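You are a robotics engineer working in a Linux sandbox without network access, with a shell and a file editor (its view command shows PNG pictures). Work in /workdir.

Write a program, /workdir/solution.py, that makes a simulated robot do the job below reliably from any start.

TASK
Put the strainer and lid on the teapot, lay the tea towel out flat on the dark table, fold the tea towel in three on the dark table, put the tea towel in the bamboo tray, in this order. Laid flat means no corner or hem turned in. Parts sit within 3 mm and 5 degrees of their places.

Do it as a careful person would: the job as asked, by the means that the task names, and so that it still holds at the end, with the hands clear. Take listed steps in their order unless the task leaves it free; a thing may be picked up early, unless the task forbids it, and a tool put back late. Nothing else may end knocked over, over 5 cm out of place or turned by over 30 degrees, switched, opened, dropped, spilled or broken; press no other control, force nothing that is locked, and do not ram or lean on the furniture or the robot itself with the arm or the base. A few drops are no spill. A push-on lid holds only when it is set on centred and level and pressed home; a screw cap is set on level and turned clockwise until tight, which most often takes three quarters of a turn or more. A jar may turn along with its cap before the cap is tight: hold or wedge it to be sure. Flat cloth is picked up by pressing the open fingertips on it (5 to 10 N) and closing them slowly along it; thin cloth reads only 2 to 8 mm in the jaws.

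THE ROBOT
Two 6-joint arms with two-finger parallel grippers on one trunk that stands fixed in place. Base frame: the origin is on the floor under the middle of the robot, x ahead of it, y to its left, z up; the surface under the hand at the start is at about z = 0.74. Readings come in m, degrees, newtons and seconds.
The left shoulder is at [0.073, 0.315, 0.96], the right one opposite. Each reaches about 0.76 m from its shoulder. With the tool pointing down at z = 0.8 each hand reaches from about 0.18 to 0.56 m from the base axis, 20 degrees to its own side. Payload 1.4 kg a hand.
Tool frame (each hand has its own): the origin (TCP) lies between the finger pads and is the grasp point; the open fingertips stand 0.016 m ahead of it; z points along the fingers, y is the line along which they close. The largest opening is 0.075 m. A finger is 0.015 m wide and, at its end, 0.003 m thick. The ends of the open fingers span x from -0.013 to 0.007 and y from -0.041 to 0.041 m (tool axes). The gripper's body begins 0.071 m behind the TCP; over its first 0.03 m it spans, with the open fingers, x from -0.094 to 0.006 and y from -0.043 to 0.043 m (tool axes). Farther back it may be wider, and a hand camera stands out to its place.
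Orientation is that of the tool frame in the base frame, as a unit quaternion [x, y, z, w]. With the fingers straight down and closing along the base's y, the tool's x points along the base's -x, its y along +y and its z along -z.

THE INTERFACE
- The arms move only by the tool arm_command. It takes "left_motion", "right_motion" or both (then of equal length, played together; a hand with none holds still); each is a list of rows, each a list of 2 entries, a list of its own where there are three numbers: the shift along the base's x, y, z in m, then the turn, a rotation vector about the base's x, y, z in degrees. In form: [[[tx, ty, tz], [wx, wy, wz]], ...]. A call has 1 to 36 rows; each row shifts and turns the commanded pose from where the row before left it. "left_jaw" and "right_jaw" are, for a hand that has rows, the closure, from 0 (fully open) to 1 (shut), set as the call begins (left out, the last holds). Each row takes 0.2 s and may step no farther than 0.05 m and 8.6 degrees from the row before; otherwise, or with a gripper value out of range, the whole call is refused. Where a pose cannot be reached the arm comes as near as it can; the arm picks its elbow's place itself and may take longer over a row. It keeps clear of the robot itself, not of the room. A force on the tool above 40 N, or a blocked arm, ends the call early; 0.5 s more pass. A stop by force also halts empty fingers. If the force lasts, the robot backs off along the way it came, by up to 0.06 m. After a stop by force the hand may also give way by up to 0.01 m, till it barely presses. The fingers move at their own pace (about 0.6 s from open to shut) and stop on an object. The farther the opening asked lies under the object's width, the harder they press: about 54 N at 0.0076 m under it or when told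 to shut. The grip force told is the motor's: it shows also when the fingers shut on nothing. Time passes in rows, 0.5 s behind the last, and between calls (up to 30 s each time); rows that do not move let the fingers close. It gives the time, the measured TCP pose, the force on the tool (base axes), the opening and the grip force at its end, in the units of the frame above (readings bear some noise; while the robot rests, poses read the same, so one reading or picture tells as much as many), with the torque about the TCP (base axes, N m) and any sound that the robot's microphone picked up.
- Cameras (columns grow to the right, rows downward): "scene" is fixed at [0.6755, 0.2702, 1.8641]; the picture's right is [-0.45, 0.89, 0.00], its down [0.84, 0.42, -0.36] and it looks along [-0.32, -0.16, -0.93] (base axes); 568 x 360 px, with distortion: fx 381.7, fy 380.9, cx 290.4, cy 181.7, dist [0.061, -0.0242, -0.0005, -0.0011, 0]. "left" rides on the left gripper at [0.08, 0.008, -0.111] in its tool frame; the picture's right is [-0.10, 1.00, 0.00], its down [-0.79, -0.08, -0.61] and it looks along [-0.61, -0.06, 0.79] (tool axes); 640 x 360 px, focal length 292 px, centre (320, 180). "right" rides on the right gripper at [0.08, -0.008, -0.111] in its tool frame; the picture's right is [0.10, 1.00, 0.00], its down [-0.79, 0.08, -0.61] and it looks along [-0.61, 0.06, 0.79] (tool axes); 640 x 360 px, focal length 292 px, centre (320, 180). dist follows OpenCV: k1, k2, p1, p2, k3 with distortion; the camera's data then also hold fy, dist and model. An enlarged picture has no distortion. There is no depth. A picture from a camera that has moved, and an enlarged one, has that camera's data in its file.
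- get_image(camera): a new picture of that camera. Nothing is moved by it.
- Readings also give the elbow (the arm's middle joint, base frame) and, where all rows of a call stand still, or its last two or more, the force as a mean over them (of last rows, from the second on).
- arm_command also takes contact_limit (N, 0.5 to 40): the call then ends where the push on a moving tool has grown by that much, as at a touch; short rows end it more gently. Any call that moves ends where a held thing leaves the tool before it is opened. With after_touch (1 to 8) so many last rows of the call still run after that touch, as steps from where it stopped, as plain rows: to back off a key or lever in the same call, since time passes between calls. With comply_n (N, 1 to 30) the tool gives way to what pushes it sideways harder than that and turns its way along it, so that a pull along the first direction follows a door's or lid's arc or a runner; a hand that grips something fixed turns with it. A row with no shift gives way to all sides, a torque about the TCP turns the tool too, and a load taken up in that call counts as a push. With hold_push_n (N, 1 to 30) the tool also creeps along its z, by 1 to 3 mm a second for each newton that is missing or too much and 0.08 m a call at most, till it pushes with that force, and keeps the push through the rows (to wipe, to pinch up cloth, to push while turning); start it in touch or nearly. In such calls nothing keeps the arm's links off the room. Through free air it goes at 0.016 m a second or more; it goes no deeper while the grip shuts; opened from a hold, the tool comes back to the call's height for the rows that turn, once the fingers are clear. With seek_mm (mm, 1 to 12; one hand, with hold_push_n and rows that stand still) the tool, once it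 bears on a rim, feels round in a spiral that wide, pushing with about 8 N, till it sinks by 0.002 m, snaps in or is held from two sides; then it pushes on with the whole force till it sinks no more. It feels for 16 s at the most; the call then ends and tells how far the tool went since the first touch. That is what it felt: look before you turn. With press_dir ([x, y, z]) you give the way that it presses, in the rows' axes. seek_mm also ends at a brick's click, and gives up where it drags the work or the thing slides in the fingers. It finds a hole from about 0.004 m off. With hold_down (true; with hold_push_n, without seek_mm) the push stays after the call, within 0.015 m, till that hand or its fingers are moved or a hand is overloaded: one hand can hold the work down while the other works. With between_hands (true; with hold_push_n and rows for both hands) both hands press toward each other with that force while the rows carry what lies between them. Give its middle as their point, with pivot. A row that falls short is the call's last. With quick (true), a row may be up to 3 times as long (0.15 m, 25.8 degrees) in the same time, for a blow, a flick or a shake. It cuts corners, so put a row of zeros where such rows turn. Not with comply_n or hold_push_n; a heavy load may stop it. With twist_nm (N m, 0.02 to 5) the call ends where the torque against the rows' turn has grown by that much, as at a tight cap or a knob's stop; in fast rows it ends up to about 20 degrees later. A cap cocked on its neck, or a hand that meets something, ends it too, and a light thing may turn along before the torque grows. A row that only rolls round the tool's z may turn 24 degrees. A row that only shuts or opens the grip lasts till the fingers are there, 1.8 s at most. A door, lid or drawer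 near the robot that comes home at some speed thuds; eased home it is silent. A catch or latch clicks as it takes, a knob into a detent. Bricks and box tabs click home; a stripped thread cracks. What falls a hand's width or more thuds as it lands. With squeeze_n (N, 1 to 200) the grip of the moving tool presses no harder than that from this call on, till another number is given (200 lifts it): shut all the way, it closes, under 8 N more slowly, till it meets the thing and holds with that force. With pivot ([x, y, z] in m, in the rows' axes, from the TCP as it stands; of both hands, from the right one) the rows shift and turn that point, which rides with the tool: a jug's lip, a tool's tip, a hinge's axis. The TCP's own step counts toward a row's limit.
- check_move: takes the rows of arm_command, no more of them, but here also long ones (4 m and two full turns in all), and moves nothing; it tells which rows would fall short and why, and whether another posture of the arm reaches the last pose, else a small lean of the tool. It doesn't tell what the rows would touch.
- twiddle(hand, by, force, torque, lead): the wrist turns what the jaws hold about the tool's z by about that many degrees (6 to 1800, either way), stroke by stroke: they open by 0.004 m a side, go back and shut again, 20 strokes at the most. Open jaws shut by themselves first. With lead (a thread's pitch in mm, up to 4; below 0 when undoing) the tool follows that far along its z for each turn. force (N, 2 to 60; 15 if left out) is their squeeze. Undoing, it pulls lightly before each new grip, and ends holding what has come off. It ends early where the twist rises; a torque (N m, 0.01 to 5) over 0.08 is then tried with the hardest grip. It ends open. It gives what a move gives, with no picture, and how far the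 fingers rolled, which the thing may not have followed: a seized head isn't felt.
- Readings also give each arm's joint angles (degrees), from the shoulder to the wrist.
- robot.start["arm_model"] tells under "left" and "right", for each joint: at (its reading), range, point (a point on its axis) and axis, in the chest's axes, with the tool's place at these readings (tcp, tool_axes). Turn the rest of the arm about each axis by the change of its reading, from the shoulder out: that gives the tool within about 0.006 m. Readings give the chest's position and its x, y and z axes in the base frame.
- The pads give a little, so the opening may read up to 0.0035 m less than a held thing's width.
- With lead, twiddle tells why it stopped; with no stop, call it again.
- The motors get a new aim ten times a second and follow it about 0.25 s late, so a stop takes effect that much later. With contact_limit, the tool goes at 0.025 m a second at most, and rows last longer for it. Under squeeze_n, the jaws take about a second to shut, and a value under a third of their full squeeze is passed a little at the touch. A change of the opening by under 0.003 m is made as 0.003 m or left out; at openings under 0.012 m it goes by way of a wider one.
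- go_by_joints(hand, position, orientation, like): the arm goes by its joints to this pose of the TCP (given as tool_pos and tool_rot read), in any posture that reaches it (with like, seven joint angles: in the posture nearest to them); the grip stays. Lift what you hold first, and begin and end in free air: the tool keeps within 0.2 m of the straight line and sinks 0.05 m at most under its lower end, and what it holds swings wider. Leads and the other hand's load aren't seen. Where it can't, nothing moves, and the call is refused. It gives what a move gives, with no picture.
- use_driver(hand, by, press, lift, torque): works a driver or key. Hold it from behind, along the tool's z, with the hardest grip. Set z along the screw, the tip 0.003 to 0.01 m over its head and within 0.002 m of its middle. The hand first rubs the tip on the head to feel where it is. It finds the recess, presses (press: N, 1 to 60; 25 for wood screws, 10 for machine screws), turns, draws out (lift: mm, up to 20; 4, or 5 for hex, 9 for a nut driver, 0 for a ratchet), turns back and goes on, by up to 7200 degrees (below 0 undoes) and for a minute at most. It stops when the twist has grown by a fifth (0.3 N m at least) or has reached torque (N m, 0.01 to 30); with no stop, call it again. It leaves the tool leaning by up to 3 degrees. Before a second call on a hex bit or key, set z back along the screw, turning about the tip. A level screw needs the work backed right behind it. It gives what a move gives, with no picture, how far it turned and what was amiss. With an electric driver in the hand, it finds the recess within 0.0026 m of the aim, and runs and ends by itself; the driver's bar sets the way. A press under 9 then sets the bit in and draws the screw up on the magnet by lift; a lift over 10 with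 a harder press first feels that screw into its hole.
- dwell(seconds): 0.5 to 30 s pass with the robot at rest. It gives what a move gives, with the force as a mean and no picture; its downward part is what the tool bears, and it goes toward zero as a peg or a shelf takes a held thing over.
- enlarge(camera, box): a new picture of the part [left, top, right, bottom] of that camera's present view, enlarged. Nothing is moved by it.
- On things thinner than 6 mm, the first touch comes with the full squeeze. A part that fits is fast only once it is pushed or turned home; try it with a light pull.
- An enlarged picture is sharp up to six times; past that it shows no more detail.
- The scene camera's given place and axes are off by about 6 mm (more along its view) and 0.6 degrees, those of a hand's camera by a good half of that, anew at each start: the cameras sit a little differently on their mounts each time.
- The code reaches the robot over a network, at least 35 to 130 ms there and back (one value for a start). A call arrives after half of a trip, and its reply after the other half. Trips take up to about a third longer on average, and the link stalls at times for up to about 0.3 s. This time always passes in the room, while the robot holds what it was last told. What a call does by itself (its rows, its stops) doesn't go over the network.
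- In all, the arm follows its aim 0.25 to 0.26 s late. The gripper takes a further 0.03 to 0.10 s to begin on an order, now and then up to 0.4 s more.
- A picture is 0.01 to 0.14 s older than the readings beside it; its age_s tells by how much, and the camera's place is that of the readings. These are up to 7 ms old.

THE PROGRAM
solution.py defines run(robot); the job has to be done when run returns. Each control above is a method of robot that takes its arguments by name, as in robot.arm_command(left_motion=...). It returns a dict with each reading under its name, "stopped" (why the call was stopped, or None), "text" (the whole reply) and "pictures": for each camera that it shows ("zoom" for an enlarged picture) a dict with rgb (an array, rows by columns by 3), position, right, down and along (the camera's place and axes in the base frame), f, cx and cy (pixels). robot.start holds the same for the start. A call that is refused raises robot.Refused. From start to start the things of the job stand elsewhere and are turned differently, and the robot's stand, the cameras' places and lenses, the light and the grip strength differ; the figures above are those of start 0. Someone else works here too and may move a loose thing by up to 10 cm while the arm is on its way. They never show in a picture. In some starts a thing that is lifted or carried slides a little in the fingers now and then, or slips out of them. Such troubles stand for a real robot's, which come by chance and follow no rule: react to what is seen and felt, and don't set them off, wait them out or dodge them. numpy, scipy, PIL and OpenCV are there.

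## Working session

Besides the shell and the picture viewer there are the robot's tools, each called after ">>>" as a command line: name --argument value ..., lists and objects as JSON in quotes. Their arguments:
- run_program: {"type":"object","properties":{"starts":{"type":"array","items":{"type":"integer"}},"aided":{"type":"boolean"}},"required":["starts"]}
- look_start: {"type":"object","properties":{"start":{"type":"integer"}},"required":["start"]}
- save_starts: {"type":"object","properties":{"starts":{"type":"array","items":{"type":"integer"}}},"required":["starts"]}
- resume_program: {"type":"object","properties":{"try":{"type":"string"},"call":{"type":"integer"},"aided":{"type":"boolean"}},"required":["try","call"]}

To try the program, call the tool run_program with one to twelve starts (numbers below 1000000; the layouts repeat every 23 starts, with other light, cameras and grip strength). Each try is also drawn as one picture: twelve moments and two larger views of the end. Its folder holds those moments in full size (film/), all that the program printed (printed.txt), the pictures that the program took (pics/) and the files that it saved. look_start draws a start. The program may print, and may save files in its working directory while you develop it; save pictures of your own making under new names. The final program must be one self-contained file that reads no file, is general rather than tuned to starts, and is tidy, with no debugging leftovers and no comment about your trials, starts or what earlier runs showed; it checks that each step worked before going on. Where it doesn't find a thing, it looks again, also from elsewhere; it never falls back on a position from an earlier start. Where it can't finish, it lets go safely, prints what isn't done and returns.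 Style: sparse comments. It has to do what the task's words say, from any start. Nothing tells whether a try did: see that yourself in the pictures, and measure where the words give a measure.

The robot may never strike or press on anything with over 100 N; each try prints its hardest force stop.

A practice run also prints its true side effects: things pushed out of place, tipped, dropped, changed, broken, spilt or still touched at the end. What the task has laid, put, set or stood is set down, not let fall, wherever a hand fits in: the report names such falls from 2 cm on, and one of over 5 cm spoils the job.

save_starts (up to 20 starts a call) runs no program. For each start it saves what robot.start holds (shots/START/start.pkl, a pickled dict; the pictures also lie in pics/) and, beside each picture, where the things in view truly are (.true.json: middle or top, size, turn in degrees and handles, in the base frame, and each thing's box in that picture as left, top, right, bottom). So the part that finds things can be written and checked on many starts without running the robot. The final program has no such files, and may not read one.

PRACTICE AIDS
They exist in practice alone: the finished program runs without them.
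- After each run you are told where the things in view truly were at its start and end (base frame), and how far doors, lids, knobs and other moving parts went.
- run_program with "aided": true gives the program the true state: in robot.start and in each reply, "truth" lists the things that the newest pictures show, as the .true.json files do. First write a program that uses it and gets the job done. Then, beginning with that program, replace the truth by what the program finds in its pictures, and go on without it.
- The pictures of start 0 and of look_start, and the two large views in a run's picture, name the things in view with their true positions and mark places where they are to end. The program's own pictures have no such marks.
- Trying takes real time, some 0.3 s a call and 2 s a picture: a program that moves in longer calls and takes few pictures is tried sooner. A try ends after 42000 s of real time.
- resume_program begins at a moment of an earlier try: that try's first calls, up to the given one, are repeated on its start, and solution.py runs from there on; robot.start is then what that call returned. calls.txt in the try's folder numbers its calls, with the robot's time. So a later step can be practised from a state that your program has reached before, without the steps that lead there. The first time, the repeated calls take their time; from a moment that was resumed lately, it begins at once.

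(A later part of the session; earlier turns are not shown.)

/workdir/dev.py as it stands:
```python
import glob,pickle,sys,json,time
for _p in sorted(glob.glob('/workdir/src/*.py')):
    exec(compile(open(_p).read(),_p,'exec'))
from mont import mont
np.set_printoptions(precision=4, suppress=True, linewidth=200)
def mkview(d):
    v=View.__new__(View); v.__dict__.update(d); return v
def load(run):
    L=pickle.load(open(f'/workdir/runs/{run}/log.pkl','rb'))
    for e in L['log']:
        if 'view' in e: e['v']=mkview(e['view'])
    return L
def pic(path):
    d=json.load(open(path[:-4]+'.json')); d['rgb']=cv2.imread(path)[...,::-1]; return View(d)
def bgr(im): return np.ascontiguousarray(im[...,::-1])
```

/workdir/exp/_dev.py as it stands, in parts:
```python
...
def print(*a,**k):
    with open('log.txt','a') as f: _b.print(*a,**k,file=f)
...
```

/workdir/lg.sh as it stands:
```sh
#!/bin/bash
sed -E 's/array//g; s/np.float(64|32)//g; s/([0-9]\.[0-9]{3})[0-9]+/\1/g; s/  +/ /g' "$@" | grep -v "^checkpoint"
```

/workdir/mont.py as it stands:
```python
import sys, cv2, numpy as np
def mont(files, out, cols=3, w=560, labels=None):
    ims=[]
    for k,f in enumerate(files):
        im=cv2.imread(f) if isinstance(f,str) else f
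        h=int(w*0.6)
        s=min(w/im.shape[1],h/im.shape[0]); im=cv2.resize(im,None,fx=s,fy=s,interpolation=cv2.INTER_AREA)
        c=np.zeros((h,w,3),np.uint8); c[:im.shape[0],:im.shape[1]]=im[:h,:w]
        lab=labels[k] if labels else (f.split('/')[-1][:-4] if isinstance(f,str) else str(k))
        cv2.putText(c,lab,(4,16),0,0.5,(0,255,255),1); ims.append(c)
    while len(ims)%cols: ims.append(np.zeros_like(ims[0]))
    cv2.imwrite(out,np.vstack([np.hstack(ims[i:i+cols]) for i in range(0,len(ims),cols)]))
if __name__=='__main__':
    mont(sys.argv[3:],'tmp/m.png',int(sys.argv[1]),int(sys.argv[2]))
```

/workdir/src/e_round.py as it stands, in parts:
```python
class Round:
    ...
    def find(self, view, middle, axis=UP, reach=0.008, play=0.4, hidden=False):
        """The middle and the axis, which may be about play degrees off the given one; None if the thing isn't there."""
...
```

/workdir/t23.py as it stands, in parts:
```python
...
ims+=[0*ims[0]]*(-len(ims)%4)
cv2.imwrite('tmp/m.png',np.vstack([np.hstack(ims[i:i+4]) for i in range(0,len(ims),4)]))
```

>>> run_program --starts '[14,19,93,96,107,110,111,112,115,128,134,159]' --aided true

```text
start 14: the program ran to its end; ended at 75 s after 63 calls; force stops 0; side effects: none; picture: runs/018_start14/film.png
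truly, at the start (base frame, m): teapot middle [0.555, 0.221, 0.778], turned -72.0 degrees; tea strainer middle [0.245, 0.259, 0.77], turned -109.0 degrees; teapot lid middle [0.337, 0.241, 0.757], turned -179.0 degrees; tea towel middle [0.46, -0.1, 0.762], its own corners [[0.409, 0.012, 0.741], [0.386, -0.07, 0.741], [0.541, -0.212, 0.741], [0.446, -0.167, 0.754]], 19% lying open; dark table top [0.535, -0.05, 0.74], turned -90.0 degrees; towel tray top [0.46, -0.41, 0.746], turned -90.0 degrees; bamboo tray middle [0.46, -0.41, 0.751], turned -90.0 degrees
truly, at the end (base frame, m): teapot middle [0.555, 0.221, 0.778], turned -72.0 degrees; tea strainer middle [0.557, 0.22, 0.796], turned -19.0 degrees; teapot lid middle [0.558, 0.22, 0.836], turned -179.0 degrees; tea towel middle [0.46, -0.1, 0.762], its own corners [[0.409, 0.012, 0.741], [0.386, -0.07, 0.741], [0.541, -0.212, 0.741], [0.446, -0.167, 0.754]], 19% lying open; dark table top [0.535, -0.05, 0.74], turned -90.0 degrees; towel tray top [0.46, -0.41, 0.746], turned -90.0 degrees; bamboo tray middle [0.46, -0.41, 0.751], turned -90.0 degrees

start 19: the program ran to its end; ended at 105 s after 86 calls; force stops 0; side effects: none; picture: runs/018_start19/film.png
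truly, at the start (base frame, m): teapot middle [0.418, 0.429, 0.778], turned 109.0 degrees; tea strainer middle [0.273, 0.386, 0.77], turned -90.0 degrees; teapot lid middle [0.207, 0.267, 0.757], turned -14.0 degrees; tea towel middle [0.484, 0.036, 0.76], its own corners [[0.416, 0.13, 0.741], [0.422, 0.039, 0.741], [0.595, -0.034, 0.741], [0.469, -0.028, 0.758]], 18% lying open; dark table top [0.485, 0.0, 0.74], turned -90.0 degrees; towel tray top [0.41, -0.36, 0.746], turned -90.0 degrees; bamboo tray middle [0.41, -0.36, 0.751], turned -90.0 degrees
truly, at the end (base frame, m): teapot middle [0.418, 0.429, 0.778], turned 109.0 degrees; tea strainer middle [0.419, 0.428, 0.796], turned -96.0 degrees; teapot lid middle [0.419, 0.428, 0.836], turned 19.0 degrees; tea towel middle [0.484, 0.036, 0.76], its own corners [[0.416, 0.13, 0.741], [0.422, 0.039, 0.741], [0.595, -0.034, 0.741], [0.469, -0.028, 0.758]], 18% lying open; dark table top [0.485, 0.0, 0.74], turned -90.0 degrees; towel tray top [0.41, -0.36, 0.746], turned -90.0 degrees; bamboo tray middle [0.41, -0.36, 0.751], turned -90.0 degrees

start 93: the program ran to its end; ended at 701 s after 418 calls; force stops 0; side effects: none; picture: runs/018_start93/film.png
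truly, at the start (base frame, m): teapot middle [0.631, 0.135, 0.778], turned -13.0 degrees; tea strainer middle [0.478, 0.173, 0.77], turned -76.0 degrees; teapot lid middle [0.316, 0.149, 0.757], turned -171.0 degrees; tea towel middle [0.547, -0.109, 0.762], its own corners [[0.523, 0.007, 0.741], [0.498, -0.094, 0.741], [0.626, -0.219, 0.741], [0.519, -0.168, 0.767]], 17% lying open; dark table top [0.535, -0.1, 0.74], turned -90.0 degrees; towel tray top [0.46, -0.46, 0.746], turned -90.0 degrees
truly, at the end (base frame, m): teapot middle [0.631, 0.135, 0.778], turned -13.0 degrees; tea strainer middle [0.482, 0.183, 0.77], turned -63.0 degrees; teapot lid middle [0.316, 0.149, 0.757], turned -171.0 degrees; tea towel middle [0.547, -0.109, 0.762], its own corners [[0.523, 0.007, 0.741], [0.498, -0.094, 0.741], [0.626, -0.219, 0.741], [0.519, -0.168, 0.767]], 17% lying open; towel tray top [0.46, -0.46, 0.746], turned -90.0 degrees; bamboo tray middle [0.46, -0.46, 0.751], turned -90.0 degrees

start 96: the program ran to its end; ended at 107 s after 83 calls; force stops 0; side effects: none; picture: runs/018_start96/film.png
truly, at the start (base frame, m): teapot middle [0.627, 0.152, 0.778], turned -147.0 degrees; tea strainer middle [0.264, 0.209, 0.77], turned -7.0 degrees; teapot lid middle [0.258, 0.448, 0.757], turned 89.0 degrees; tea towel middle [0.482, -0.056, 0.765], its own corners [[0.423, 0.041, 0.741], [0.407, -0.034, 0.741], [0.576, -0.152, 0.741], [0.44, -0.115, 0.756]], 18% lying open; towel tray top [0.41, -0.36, 0.746], turned -90.0 degrees; bamboo tray middle [0.41, -0.36, 0.751], turned -90.0 degrees
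truly, at the end (base frame, m): teapot middle [0.627, 0.152, 0.778], turned -147.0 degrees; tea strainer middle [0.628, 0.15, 0.796], turned 68.0 degrees; teapot lid middle [0.628, 0.15, 0.836], turned -31.0 degrees; tea towel middle [0.482, -0.056, 0.765], its own corners [[0.423, 0.041, 0.741], [0.407, -0.034, 0.741], [0.576, -0.152, 0.741], [0.44, -0.115, 0.756]], 18% lying open; towel tray top [0.41, -0.36, 0.746], turned -90.0 degrees; bamboo tray middle [0.41, -0.36, 0.751], turned -90.0 degrees

start 107: the program ran to its end; ended at 615 s after 372 calls; force stops 0; side effects: none; picture: runs/018_start107/film.png
truly, at the start (base frame, m): teapot middle [0.602, 0.08, 0.778], turned -109.0 degrees; tea strainer middle [0.311, 0.132, 0.77], turned 75.0 degrees; teapot lid middle [0.32, 0.002, 0.757], turned -153.0 degrees; tea towel middle [0.434, -0.233, 0.76], its own corners [[0.439, -0.114, 0.741], [0.392, -0.198, 0.741], [0.461, -0.378, 0.741], [0.444, -0.258, 0.781]], 18% lying open; dark table top [0.535, -0.15, 0.74], turned -90.0 degrees; towel tray top [0.46, -0.51, 0.746], turned -90.0 degrees; bamboo tray middle [0.46, -0.51, 0.751], turned -90.0 degrees
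truly, at the end (base frame, m): teapot middle [0.602, 0.08, 0.778], turned -109.0 degrees; tea strainer middle [0.362, 0.128, 0.77], turned 76.0 degrees; teapot lid middle [0.32, 0.002, 0.757], turned -153.0 degrees; tea towel middle [0.434, -0.233, 0.76], its own corners [[0.439, -0.114, 0.741], [0.392, -0.198, 0.741], [0.461, -0.378, 0.741], [0.444, -0.258, 0.781]], 18% lying open; dark table top [0.535, -0.15, 0.74], turned -90.0 degrees; towel tray top [0.46, -0.51, 0.746], turned -90.0 degrees; bamboo tray middle [0.46, -0.51, 0.751], turned -90.0 degrees

start 110: the program ran to its end; ended at 84 s after 71 calls; force stops 0; side effects: none; picture: runs/018_start110/film.png
truly, at the start (base frame, m): teapot middle [0.59, 0.46, 0.778], turned 143.0 degrees; tea strainer middle [0.411, 0.424, 0.77], turned -8.0 degrees; teapot lid middle [0.417, 0.225, 0.757], turned 65.0 degrees; tea towel middle [0.469, -0.008, 0.762], its own corners [[0.453, 0.109, 0.741], [0.42, 0.019, 0.741], [0.521, -0.131, 0.741], [0.453, -0.066, 0.775]], 18% lying open; dark table top [0.585, 0.05, 0.74], turned -90.0 degrees; towel tray top [0.51, -0.31, 0.746], turned -90.0 degrees; bamboo tray middle [0.51, -0.31, 0.751], turned -90.0 degrees
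truly, at the end (base frame, m): teapot middle [0.59, 0.46, 0.778], turned 143.0 degrees; tea strainer middle [0.59, 0.459, 0.796], turned -12.0 degrees; teapot lid middle [0.589, 0.459, 0.836], turned 94.0 degrees; tea towel middle [0.469, -0.008, 0.762], its own corners [[0.453, 0.109, 0.741], [0.42, 0.019, 0.741], [0.521, -0.131, 0.741], [0.453, -0.066, 0.775]], 18% lying open; dark table top [0.585, 0.05, 0.74], turned -90.0 degrees; towel tray top [0.51, -0.31, 0.746], turned -90.0 degrees

start 111: the program ran to its end; ended at 101 s after 85 calls; force stops 0; side effects: none; picture: runs/018_start111/film.png
truly, at the start (base frame, m): teapot middle [0.418, 0.429, 0.778], turned 109.0 degrees; tea strainer middle [0.273, 0.386, 0.77], turned -90.0 degrees; teapot lid middle [0.207, 0.267, 0.757], turned -14.0 degrees; tea towel middle [0.484, 0.036, 0.76], its own corners [[0.416, 0.13, 0.741], [0.422, 0.039, 0.741], [0.595, -0.034, 0.741], [0.469, -0.028, 0.758]], 18% lying open; dark table top [0.485, 0.0, 0.74], turned -90.0 degrees; towel tray top [0.41, -0.36, 0.746], turned -90.0 degrees; bamboo tray middle [0.41, -0.36, 0.751], turned -90.0 degrees
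truly, at the end (base frame, m): teapot middle [0.418, 0.429, 0.778], turned 109.0 degrees; tea strainer middle [0.42, 0.429, 0.796], turned -95.0 degrees; teapot lid middle [0.419, 0.43, 0.836], turned 6.0 degrees; tea towel middle [0.484, 0.036, 0.76], its own corners [[0.416, 0.13, 0.741], [0.422, 0.039, 0.741], [0.595, -0.034, 0.741], [0.469, -0.028, 0.758]], 18% lying open; dark table top [0.485, 0.0, 0.74], turned -90.0 degrees; towel tray top [0.41, -0.36, 0.746], turned -90.0 degrees; bamboo tray middle [0.41, -0.36, 0.751], turned -90.0 degrees

start 112: the program ran to its end; ended at 89 s after 75 calls; force stops 0; side effects: none; picture: runs/018_start112/film.png
truly, at the start (base frame, m): teapot middle [0.388, 0.026, 0.778], turned 160.0 degrees; tea strainer middle [0.521, 0.212, 0.77], turned -148.0 degrees; teapot lid middle [0.302, 0.284, 0.757], turned -72.0 degrees; tea towel middle [0.383, -0.236, 0.763], its own corners [[0.35, -0.123, 0.741], [0.316, -0.198, 0.741], [0.47, -0.331, 0.741], [0.35, -0.278, 0.768]], 18% lying open; dark table top [0.485, -0.15, 0.74], turned -90.0 degrees; towel tray top [0.41, -0.51, 0.746], turned -90.0 degrees; bamboo tray middle [0.41, -0.51, 0.751], turned -90.0 degrees
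truly, at the end (base frame, m): teapot middle [0.388, 0.026, 0.778], turned 160.0 degrees; tea strainer middle [0.388, 0.026, 0.796], turned 175.0 degrees; teapot lid middle [0.389, 0.026, 0.836], turned -107.0 degrees; tea towel middle [0.383, -0.236, 0.763], its own corners [[0.35, -0.123, 0.741], [0.316, -0.198, 0.741], [0.47, -0.331, 0.741], [0.35, -0.278, 0.768]], 18% lying open; dark table top [0.485, -0.15, 0.74], turned -90.0 degrees; towel tray top [0.41, -0.51, 0.746], turned -90.0 degrees; bamboo tray middle [0.41, -0.51, 0.751], turned -90.0 degrees

start 115: the program ran to its end; ended at 79 s after 67 calls; force stops 0; side effects: none; picture: runs/018_start115/film.png
truly, at the start (base frame, m): teapot middle [0.397, 0.52, 0.778], turned 62.0 degrees; tea strainer middle [0.283, 0.29, 0.77], turned -4.0 degrees; teapot lid middle [0.353, 0.19, 0.757], turned -62.0 degrees; tea towel middle [0.385, -0.03, 0.76], its own corners [[0.403, 0.072, 0.741], [0.347, 0.009, 0.741], [0.399, -0.177, 0.741], [0.389, -0.053, 0.796]], 18% lying open; dark table top [0.485, 0.05, 0.74], turned -90.0 degrees; towel tray top [0.41, -0.31, 0.746], turned -90.0 degrees; bamboo tray middle [0.41, -0.31, 0.751], turned -90.0 degrees
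truly, at the end (base frame, m): teapot middle [0.397, 0.52, 0.778], turned 62.0 degrees; tea strainer middle [0.396, 0.52, 0.796], turned 37.0 degrees; teapot lid middle [0.396, 0.521, 0.836], turned -10.0 degrees; tea towel middle [0.385, -0.03, 0.76], its own corners [[0.403, 0.072, 0.741], [0.347, 0.009, 0.741], [0.399, -0.177, 0.741], [0.389, -0.053, 0.796]], 18% lying open; dark table top [0.485, 0.05, 0.74], turned -90.0 degrees; towel tray top [0.41, -0.31, 0.746], turned -90.0 degrees; bamboo tray middle [0.41, -0.31, 0.751], turned -90.0 degrees

start 128: the program ran to its end; ended at 85 s after 69 calls; force stops 0; side effects: none; picture: runs/018_start128/film.png
truly, at the start (base frame, m): teapot middle [0.596, 0.303, 0.778], turned 60.0 degrees; tea strainer middle [0.336, 0.488, 0.77], turned -88.0 degrees; teapot lid middle [0.402, 0.309, 0.757], turned -52.0 degrees; tea towel middle [0.55, -0.004, 0.762], its own corners [[0.488, 0.102, 0.741], [0.487, 0.009, 0.741], [0.645, -0.101, 0.741], [0.515, -0.05, 0.754]], 19% lying open; dark table top [0.535, 0.05, 0.74], turned -90.0 degrees; towel tray top [0.46, -0.31, 0.746], turned -90.0 degrees; bamboo tray middle [0.46, -0.31, 0.751], turned -90.0 degrees
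truly, at the end (base frame, m): teapot middle [0.596, 0.303, 0.778], turned 60.0 degrees; tea strainer middle [0.598, 0.304, 0.796], turned -127.0 degrees; teapot lid middle [0.598, 0.304, 0.836], turned -57.0 degrees; tea towel middle [0.55, -0.004, 0.762], its own corners [[0.488, 0.102, 0.741], [0.487, 0.009, 0.741], [0.645, -0.101, 0.741], [0.515, -0.05, 0.754]], 19% lying open; dark table top [0.535, 0.05, 0.74], turned -90.0 degrees; towel tray top [0.46, -0.31, 0.746], turned -90.0 degrees; bamboo tray middle [0.46, -0.31, 0.751], turned -90.0 degrees

start 134: the program ran to its end; ended at 96 s after 82 calls; force stops 0; side effects: none; picture: runs/018_start134/film.png
truly, at the start (base frame, m): teapot middle [0.418, 0.429, 0.778], turned 109.0 degrees; tea strainer middle [0.273, 0.386, 0.77], turned -90.0 degrees; teapot lid middle [0.207, 0.267, 0.757], turned -14.0 degrees; tea towel middle [0.484, 0.036, 0.76], its own corners [[0.416, 0.13, 0.741], [0.422, 0.039, 0.741], [0.595, -0.034, 0.741], [0.469, -0.028, 0.758]], 18% lying open; dark table top [0.485, 0.0, 0.74], turned -90.0 degrees; towel tray top [0.41, -0.36, 0.746], turned -90.0 degrees; bamboo tray middle [0.41, -0.36, 0.751], turned -90.0 degrees
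truly, at the end (base frame, m): teapot middle [0.418, 0.429, 0.778], turned 109.0 degrees; tea strainer middle [0.418, 0.429, 0.796], turned -95.0 degrees; teapot lid middle [0.419, 0.43, 0.836], turned 5.0 degrees; tea towel middle [0.484, 0.036, 0.76], its own corners [[0.416, 0.13, 0.741], [0.422, 0.039, 0.741], [0.595, -0.034, 0.741], [0.469, -0.028, 0.758]], 18% lying open; dark table top [0.485, 0.0, 0.74], turned -90.0 degrees; towel tray top [0.41, -0.36, 0.746], turned -90.0 degrees; bamboo tray middle [0.41, -0.36, 0.751], turned -90.0 degrees

start 159: the program ran to its end; ended at 97 s after 84 calls; force stops 0; side effects: none; picture: runs/018_start159/film.png
truly, at the start (base frame, m): teapot middle [0.468, 0.095, 0.778], turned -16.0 degrees; tea strainer middle [0.414, 0.454, 0.77], turned 95.0 degrees; teapot lid middle [0.401, 0.255, 0.757], turned 0.0 degrees; tea towel middle [0.509, -0.153, 0.761], its own corners [[0.428, -0.064, 0.741], [0.457, -0.166, 0.741], [0.625, -0.223, 0.741], [0.499, -0.21, 0.789]], 21% lying open; dark table top [0.585, -0.1, 0.74], turned -90.0 degrees; towel tray top [0.51, -0.46, 0.746], turned -90.0 degrees; bamboo tray middle [0.51, -0.46, 0.751], turned -90.0 degrees
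truly, at the end (base frame, m): teapot middle [0.468, 0.095, 0.778], turned -16.0 degrees; tea strainer middle [0.471, 0.095, 0.796], turned 46.0 degrees; teapot lid middle [0.471, 0.094, 0.836], turned -20.0 degrees; tea towel middle [0.509, -0.153, 0.761], its own corners [[0.428, -0.064, 0.741], [0.457, -0.166, 0.741], [0.625, -0.223, 0.741], [0.499, -0.21, 0.789]], 21% lying open; dark table top [0.585, -0.1, 0.74], turned -90.0 degrees; towel tray top [0.51, -0.46, 0.746], turned -90.0 degrees; bamboo tray middle [0.51, -0.46, 0.751], turned -90.0 degrees
```

```bash
cd /workdir
./lg.sh runs/018_start93/log.txt | head -32 | cut -c1-170; echo; ./lg.sh runs/018_start159/log.txt | cut -c1-170 | tail -52
```

```text
room 0.236 (([ 0.458, -0.447]), ([ 0.999, -0.011]), ([0.185, 0.117])) [0.633 0.144]
parts {'strainer': ([0.48 , 0.184, 0.8 ]), 'lid': ([0.318, 0.162, 0.775 ])} 0.236
 find STRAINER (([-0.9, 4.6, 1.1]), ([-0.2, -0. ])) 0.67 280
 find STRAINER (([-0.6, 1. , -0.1]), ([-0.1, 0. ])) 0.78 270
 SHUT l z=0.797 F=3 lean=38 open=75 w=56.8 
 take -> [0.478 0.189 0.801] t 33.1
 find STRAINER (([-0.2, -1. , -0. ]), ([ 0.5, -0.8])) 0.47 301
 find MOUTH (([1.7, 2.2, 2. ]), ([ 0.1, -0.1])) 0.46 76
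 find STRAINER (([ 0. , -0.1, -0. ]), ([0.4, 0.1])) 0.5 301
 find MOUTH (([-0.4, -0.4, 0.8]), ([ 0.1, -0.5])) 0.5 79
 find STRAINER (([-0.1, 0.1, 0.1]), ([0.4, 0.2])) 0.5 301
 find MOUTH (([-0.3, -0.5, 0.5]), ([ 0.1, -0.6])) 0.52 81
 find STRAINER (([-0., -0., -0.]), ([ 0.2, -0. ])) 0.46 301
 find MOUTH (([ 0.3, -0.2, -0.1]), ([-0.2, -0.2])) 0.5 72
 find STRAINER (([ 0.1, 0. , -0.1]), ([ 0. , -0.3])) 0.45 301
 find MOUTH (([-0.4, -1.7, -1. ]), ([ 0.1, -0.2])) 0.54 67
 align -> (([0.634, 0.144, 0.894 ]), ([0.634, 0.143, 0.818])) t 45.5
 insert -> False t 47.7
 find STRAINER None 0.44 302
 find STRAINER None 0.36 300
 find STRAINER None 0.34 304
 find STRAINER None 0.44 116
 find STRAINER None 0.38 307
 align -> None t 49.7
 survey -> None t 59.1
 {'strainer': ([0.742, 0.562, 0.8 ]), 'lid': ([0.318, 0.162, 0.775 ])} [0.633 0.144]
 truth survey t 59.1 real 316 ('apot', [0.631, 0.135, 0.778], 0) ('iner', [0.18, 0.502, 0.948], 39) (' lid', [0.316, 0.149, 0.757], 0)
 find STRAINER (([ 0. , -0.1, -0. ]), ([0.2, 0.4])) 0.49 302
 find MOUTH (([ 0.6, -0.7, 2.1]), ([ 0.4, -0.1])) 0.53 77
 find STRAINER None 0.44 302
 find STRAINER None 0.32 299
 find STRAINER None 0.35 304

room 0.294 (([ 0.514 , -0.459]), ([ 1. , -0.008]), ([0.186, 0.116])) [0.474 0.090]
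parts {'strainer': ([0.42 , 0.454, 0.8 ]), 'lid': ([0.407, 0.255, 0.775 ])} 0.294
 find STRAINER (([-0.7, 0.1, -0.6]), ([-0.4, -0.5])) 0.7 315
 find STRAINER (([ 0.1, 0. , -0.3]), ([-0.4, -0.6])) 0.75 322
 find STRAINER (([-0.3, 0.4, 0.1]), ([-0.4, -0.7])) 0.76 324
 find STRAINER (([0. , 0.1, 0.3]), ([-0.4, -0.6])) 0.77 324
 SHUT l z=0.791 F=-0 lean=10 open=75 w=56.1 
 take -> [0.419 0.454 0.799] t 37.3
 find STRAINER (([-0.5, 0.5, -0.1]), ([-0.3, 0.6])) 0.6 319
 find MOUTH (([ 0.6, 4.8, -0.9]), ([0.1, 0.1])) 0.5 95
 find STRAINER (([ 0.1, -0.1, -0. ]), ([-0., 0.])) 0.61 318
 find MOUTH (([0.7, 1.6, 0. ]), ([-0.2, -0. ])) 0.49 94
 find STRAINER (([-0., 0., 0.]), ([-0.2, 0. ])) 0.61 318
 find MOUTH (([-0. , -0.3, 0.6]), ([-0. , 0.1])) 0.5 95
 find STRAINER (([-0., 0., -0.]), ([ 0.1, -0.1])) 0.64 320
 find MOUTH (([ 0. , -0.6, -0.8]), ([-0. , 0.1])) 0.59 88
 find STRAINER (([0., 0., 0.]), ([ 0.1, -0.1])) 0.63 319
 find MOUTH (([-0.3, -0.2, 0.1]), ([0. , 0.1])) 0.59 91
 find STRAINER (([ 0., -0., -0.]), ([ 0.2, -0.1])) 0.63 318
 find MOUTH (([0.1, 0. , 0.3]), ([-0. , 0.1])) 0.55 89
 align -> (([0.475, 0.096, 0.889 ]), ([0.475, 0.095, 0.815])) t 51.8
 insert -> True t 56.4
 find FLANGE (([-0.1, -1. , 0.6]), ([-0.3, 0.2])) 0.68 302
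 put_on -> (([0.475, 0.094, 0.825]), np.True_) t 58.6
 truth put t 58.6 real 296 ('apot', [0.468, 0.095, 0.778], 0) ('iner', [0.471, 0.095, 0.796], 0) (' lid', [0.401, 0.255, 0.757], 0)
 find LID (([-0.6, -0.3, -0.1]), ([ 0.2, -0. ])) 0.81 119
 find LID (([-0.7, -1. , -0.7]), ([ 0., -0.])) 0.81 121
 find LID (([ 0.2, -0.2, 0.1]), ([ 0., -0.])) 0.82 122
 SHUT l z=0.762 F=1 lean=10 open=75 w=16.8 
 take -> [0.406 0.253 0.750] t 70.1
 find LID (([ 0.3, 0.5, -0.1]), ([-0. , -0.3])) 0.68 122
 find FLANGE (([ 0.9, 0.5, -2.1]), ([-0.6, 0.1])) 0.58 112
 find LID (([ 0.2, -0.1, -0.2]), ([-0.5, 0.3])) 0.64 122
 find FLANGE (([-0.1, 1.8, 1.2]), ([-0.7, 0.1])) 0.54 138
 find LID (([-0.1, 0.1, 0.1]), ([ 0.5, -0.1])) 0.64 122
 find FLANGE (([0.2, 0.3, 0. ]), ([-0.5, 0.3])) 0.54 137
 find LID (([0., 0., 0.]), ([ 0.3, -0.1])) 0.67 122
 find FLANGE (([ 0.6, -0.1, -0.5]), ([-0.5, -0. ])) 0.54 116
 align -> (([0.476, 0.097, 0.847]), ([0.477, 0.097, 0.824])) t 79.1
 insert -> False t 82.0
 find LID (([ 0.4, -0.2, -0.2]), ([-0.7, -0.1])) 0.73 121
 find FLANGE (([ 0.5, 1.4, -1.4]), ([-0.7, 0.1])) 0.64 58
 find LID (([-0.1, 0.1, 0.2]), ([-0. , 0.2])) 0.64 122
 find FLANGE (([-0. , 1. , 0.6]), ([-0.6, 0.2])) 0.55 131
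 align -> (([0.476, 0.096, 0.85 ]), ([0.476, 0.097 , 0.825])) t 86.6
 insert -> True t 89.2
 find LID (([-0.2, -1.4, 0.8]), ([0.1, 0.4])) 0.71 120
 put_on -> (([0.476, 0.095, 0.829]), np.True_) t 91.9
 truth put t 91.9 real 466 ('apot', [0.468, 0.095, 0.778], 0) ('iner', [0.471, 0.095, 0.796], 0) (' lid', [0.471, 0.094, 0.836], 0)
 truth end t 97.2 real 485 ('apot', [0.468, 0.095, 0.778], 0) ('iner', [0.471, 0.095, 0.796], 0) (' lid', [0.471, 0.094, 0.836], 0)
```

```bash
cd /workdir && cat > t26.py <<'EOF'
# python3 t26.py start:tag:index ... overlays of the model on logged views
from dev import *
ims=[]
for a in sys.argv[1:]:
    run,tag,i=a.split(':'); e=[e for e in load(run)['log'] if e['tag']==tag][int(i)]; R=globals()[tag]; v=e['v']
    r=R.find(v,e['middle'],*e['args'][0],**e['args'][1]); print(a,r and ((r[0]-e['middle'])*1000).round(1),round(R.debug[0],2))
    c=R.debug[2]; lo,hi=c.min(0)-12,c.max(0)+12; k=min(760/(hi-lo)[0],430/(hi-lo)[1]); mid=(lo+hi)/2
    A=np.array([[k,0,390-k*mid[0]],[0,k,220-k*mid[1]]]); im=cv2.warpAffine(np.clip(bgr(v.rgb)*1.3,0,255).astype(np.uint8),A,(780,440),flags=cv2.INTER_CUBIC)
    for p,g in zip(R.debug[2],R.debug[3]): cv2.circle(im,tuple(((p*k+A[:,2])*8).round().astype(int)),12,(0,255,0) if abs(g)<1.2 else (0,0,255),-1,cv2.LINE_AA,3)
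    cv2.putText(im,a,(3,20),0,.6,(0,255,255),1); ims.append(im)
ims+=[0*ims[0]]*(len(ims)%2)
cv2.imwrite('tmp/m.png',np.vstack([np.hstack(ims[i:i+2]) for i in range(0,len(ims),2)]))
EOF
python3 t26.py 018_start159:MOUTH:5 018_start93:MOUTH:4 018_start93:STRAINER:3 018_start159:FLANGE:1 018_start107:MOUTH:2 018_start107:STRAINER:2; for s in 14 19 93 96 107 110 111 112 115 128 134 159; do echo $s $(for n in MOUTH STRAINER FLANGE LID; do grep "find $n" runs/018_start$s/log.txt | head -8 | awk '{s+=$(NF-1)} END{if(NR)printf "%.2f ", s/NR}'; done) $(grep -c "insert -> False" runs/018_start$s/log.txt) $(grep -c MISHAP runs/018_start$s/log.txt); done
```

```text
018_start159:MOUTH:5 [0.1 0.  0.3] 0.55
018_start93:MOUTH:4 [-0.4 -1.7 -1. ] 0.54
018_start93:STRAINER:3 [-0. -0. -0.] 0.46
018_start159:FLANGE:1 [-0.1  1.8  1.2] 0.54
018_start107:MOUTH:2 None 0.43
018_start107:STRAINER:2 None 0.28
14 0.48 0.62 0.58 0.75 0 0
19 0.75 0.68 0.79 0.81 0 2
93 0.50 0.53 1 0
96 0.47 0.70 0.61 0.80 0 0
107 0.37 0.55 0 0
110 0.55 0.66 0.64 0.78 0 0
111 0.78 0.68 0.72 0.82 0 0
112 0.57 0.69 0.65 0.76 0 2
115 0.63 0.63 0.75 0.69 0 0
128 0.49 0.69 0.56 0.77 0 0
134 0.79 0.62 0.76 0.84 0 0
159 0.54 0.68 0.58 0.73 1 0
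```

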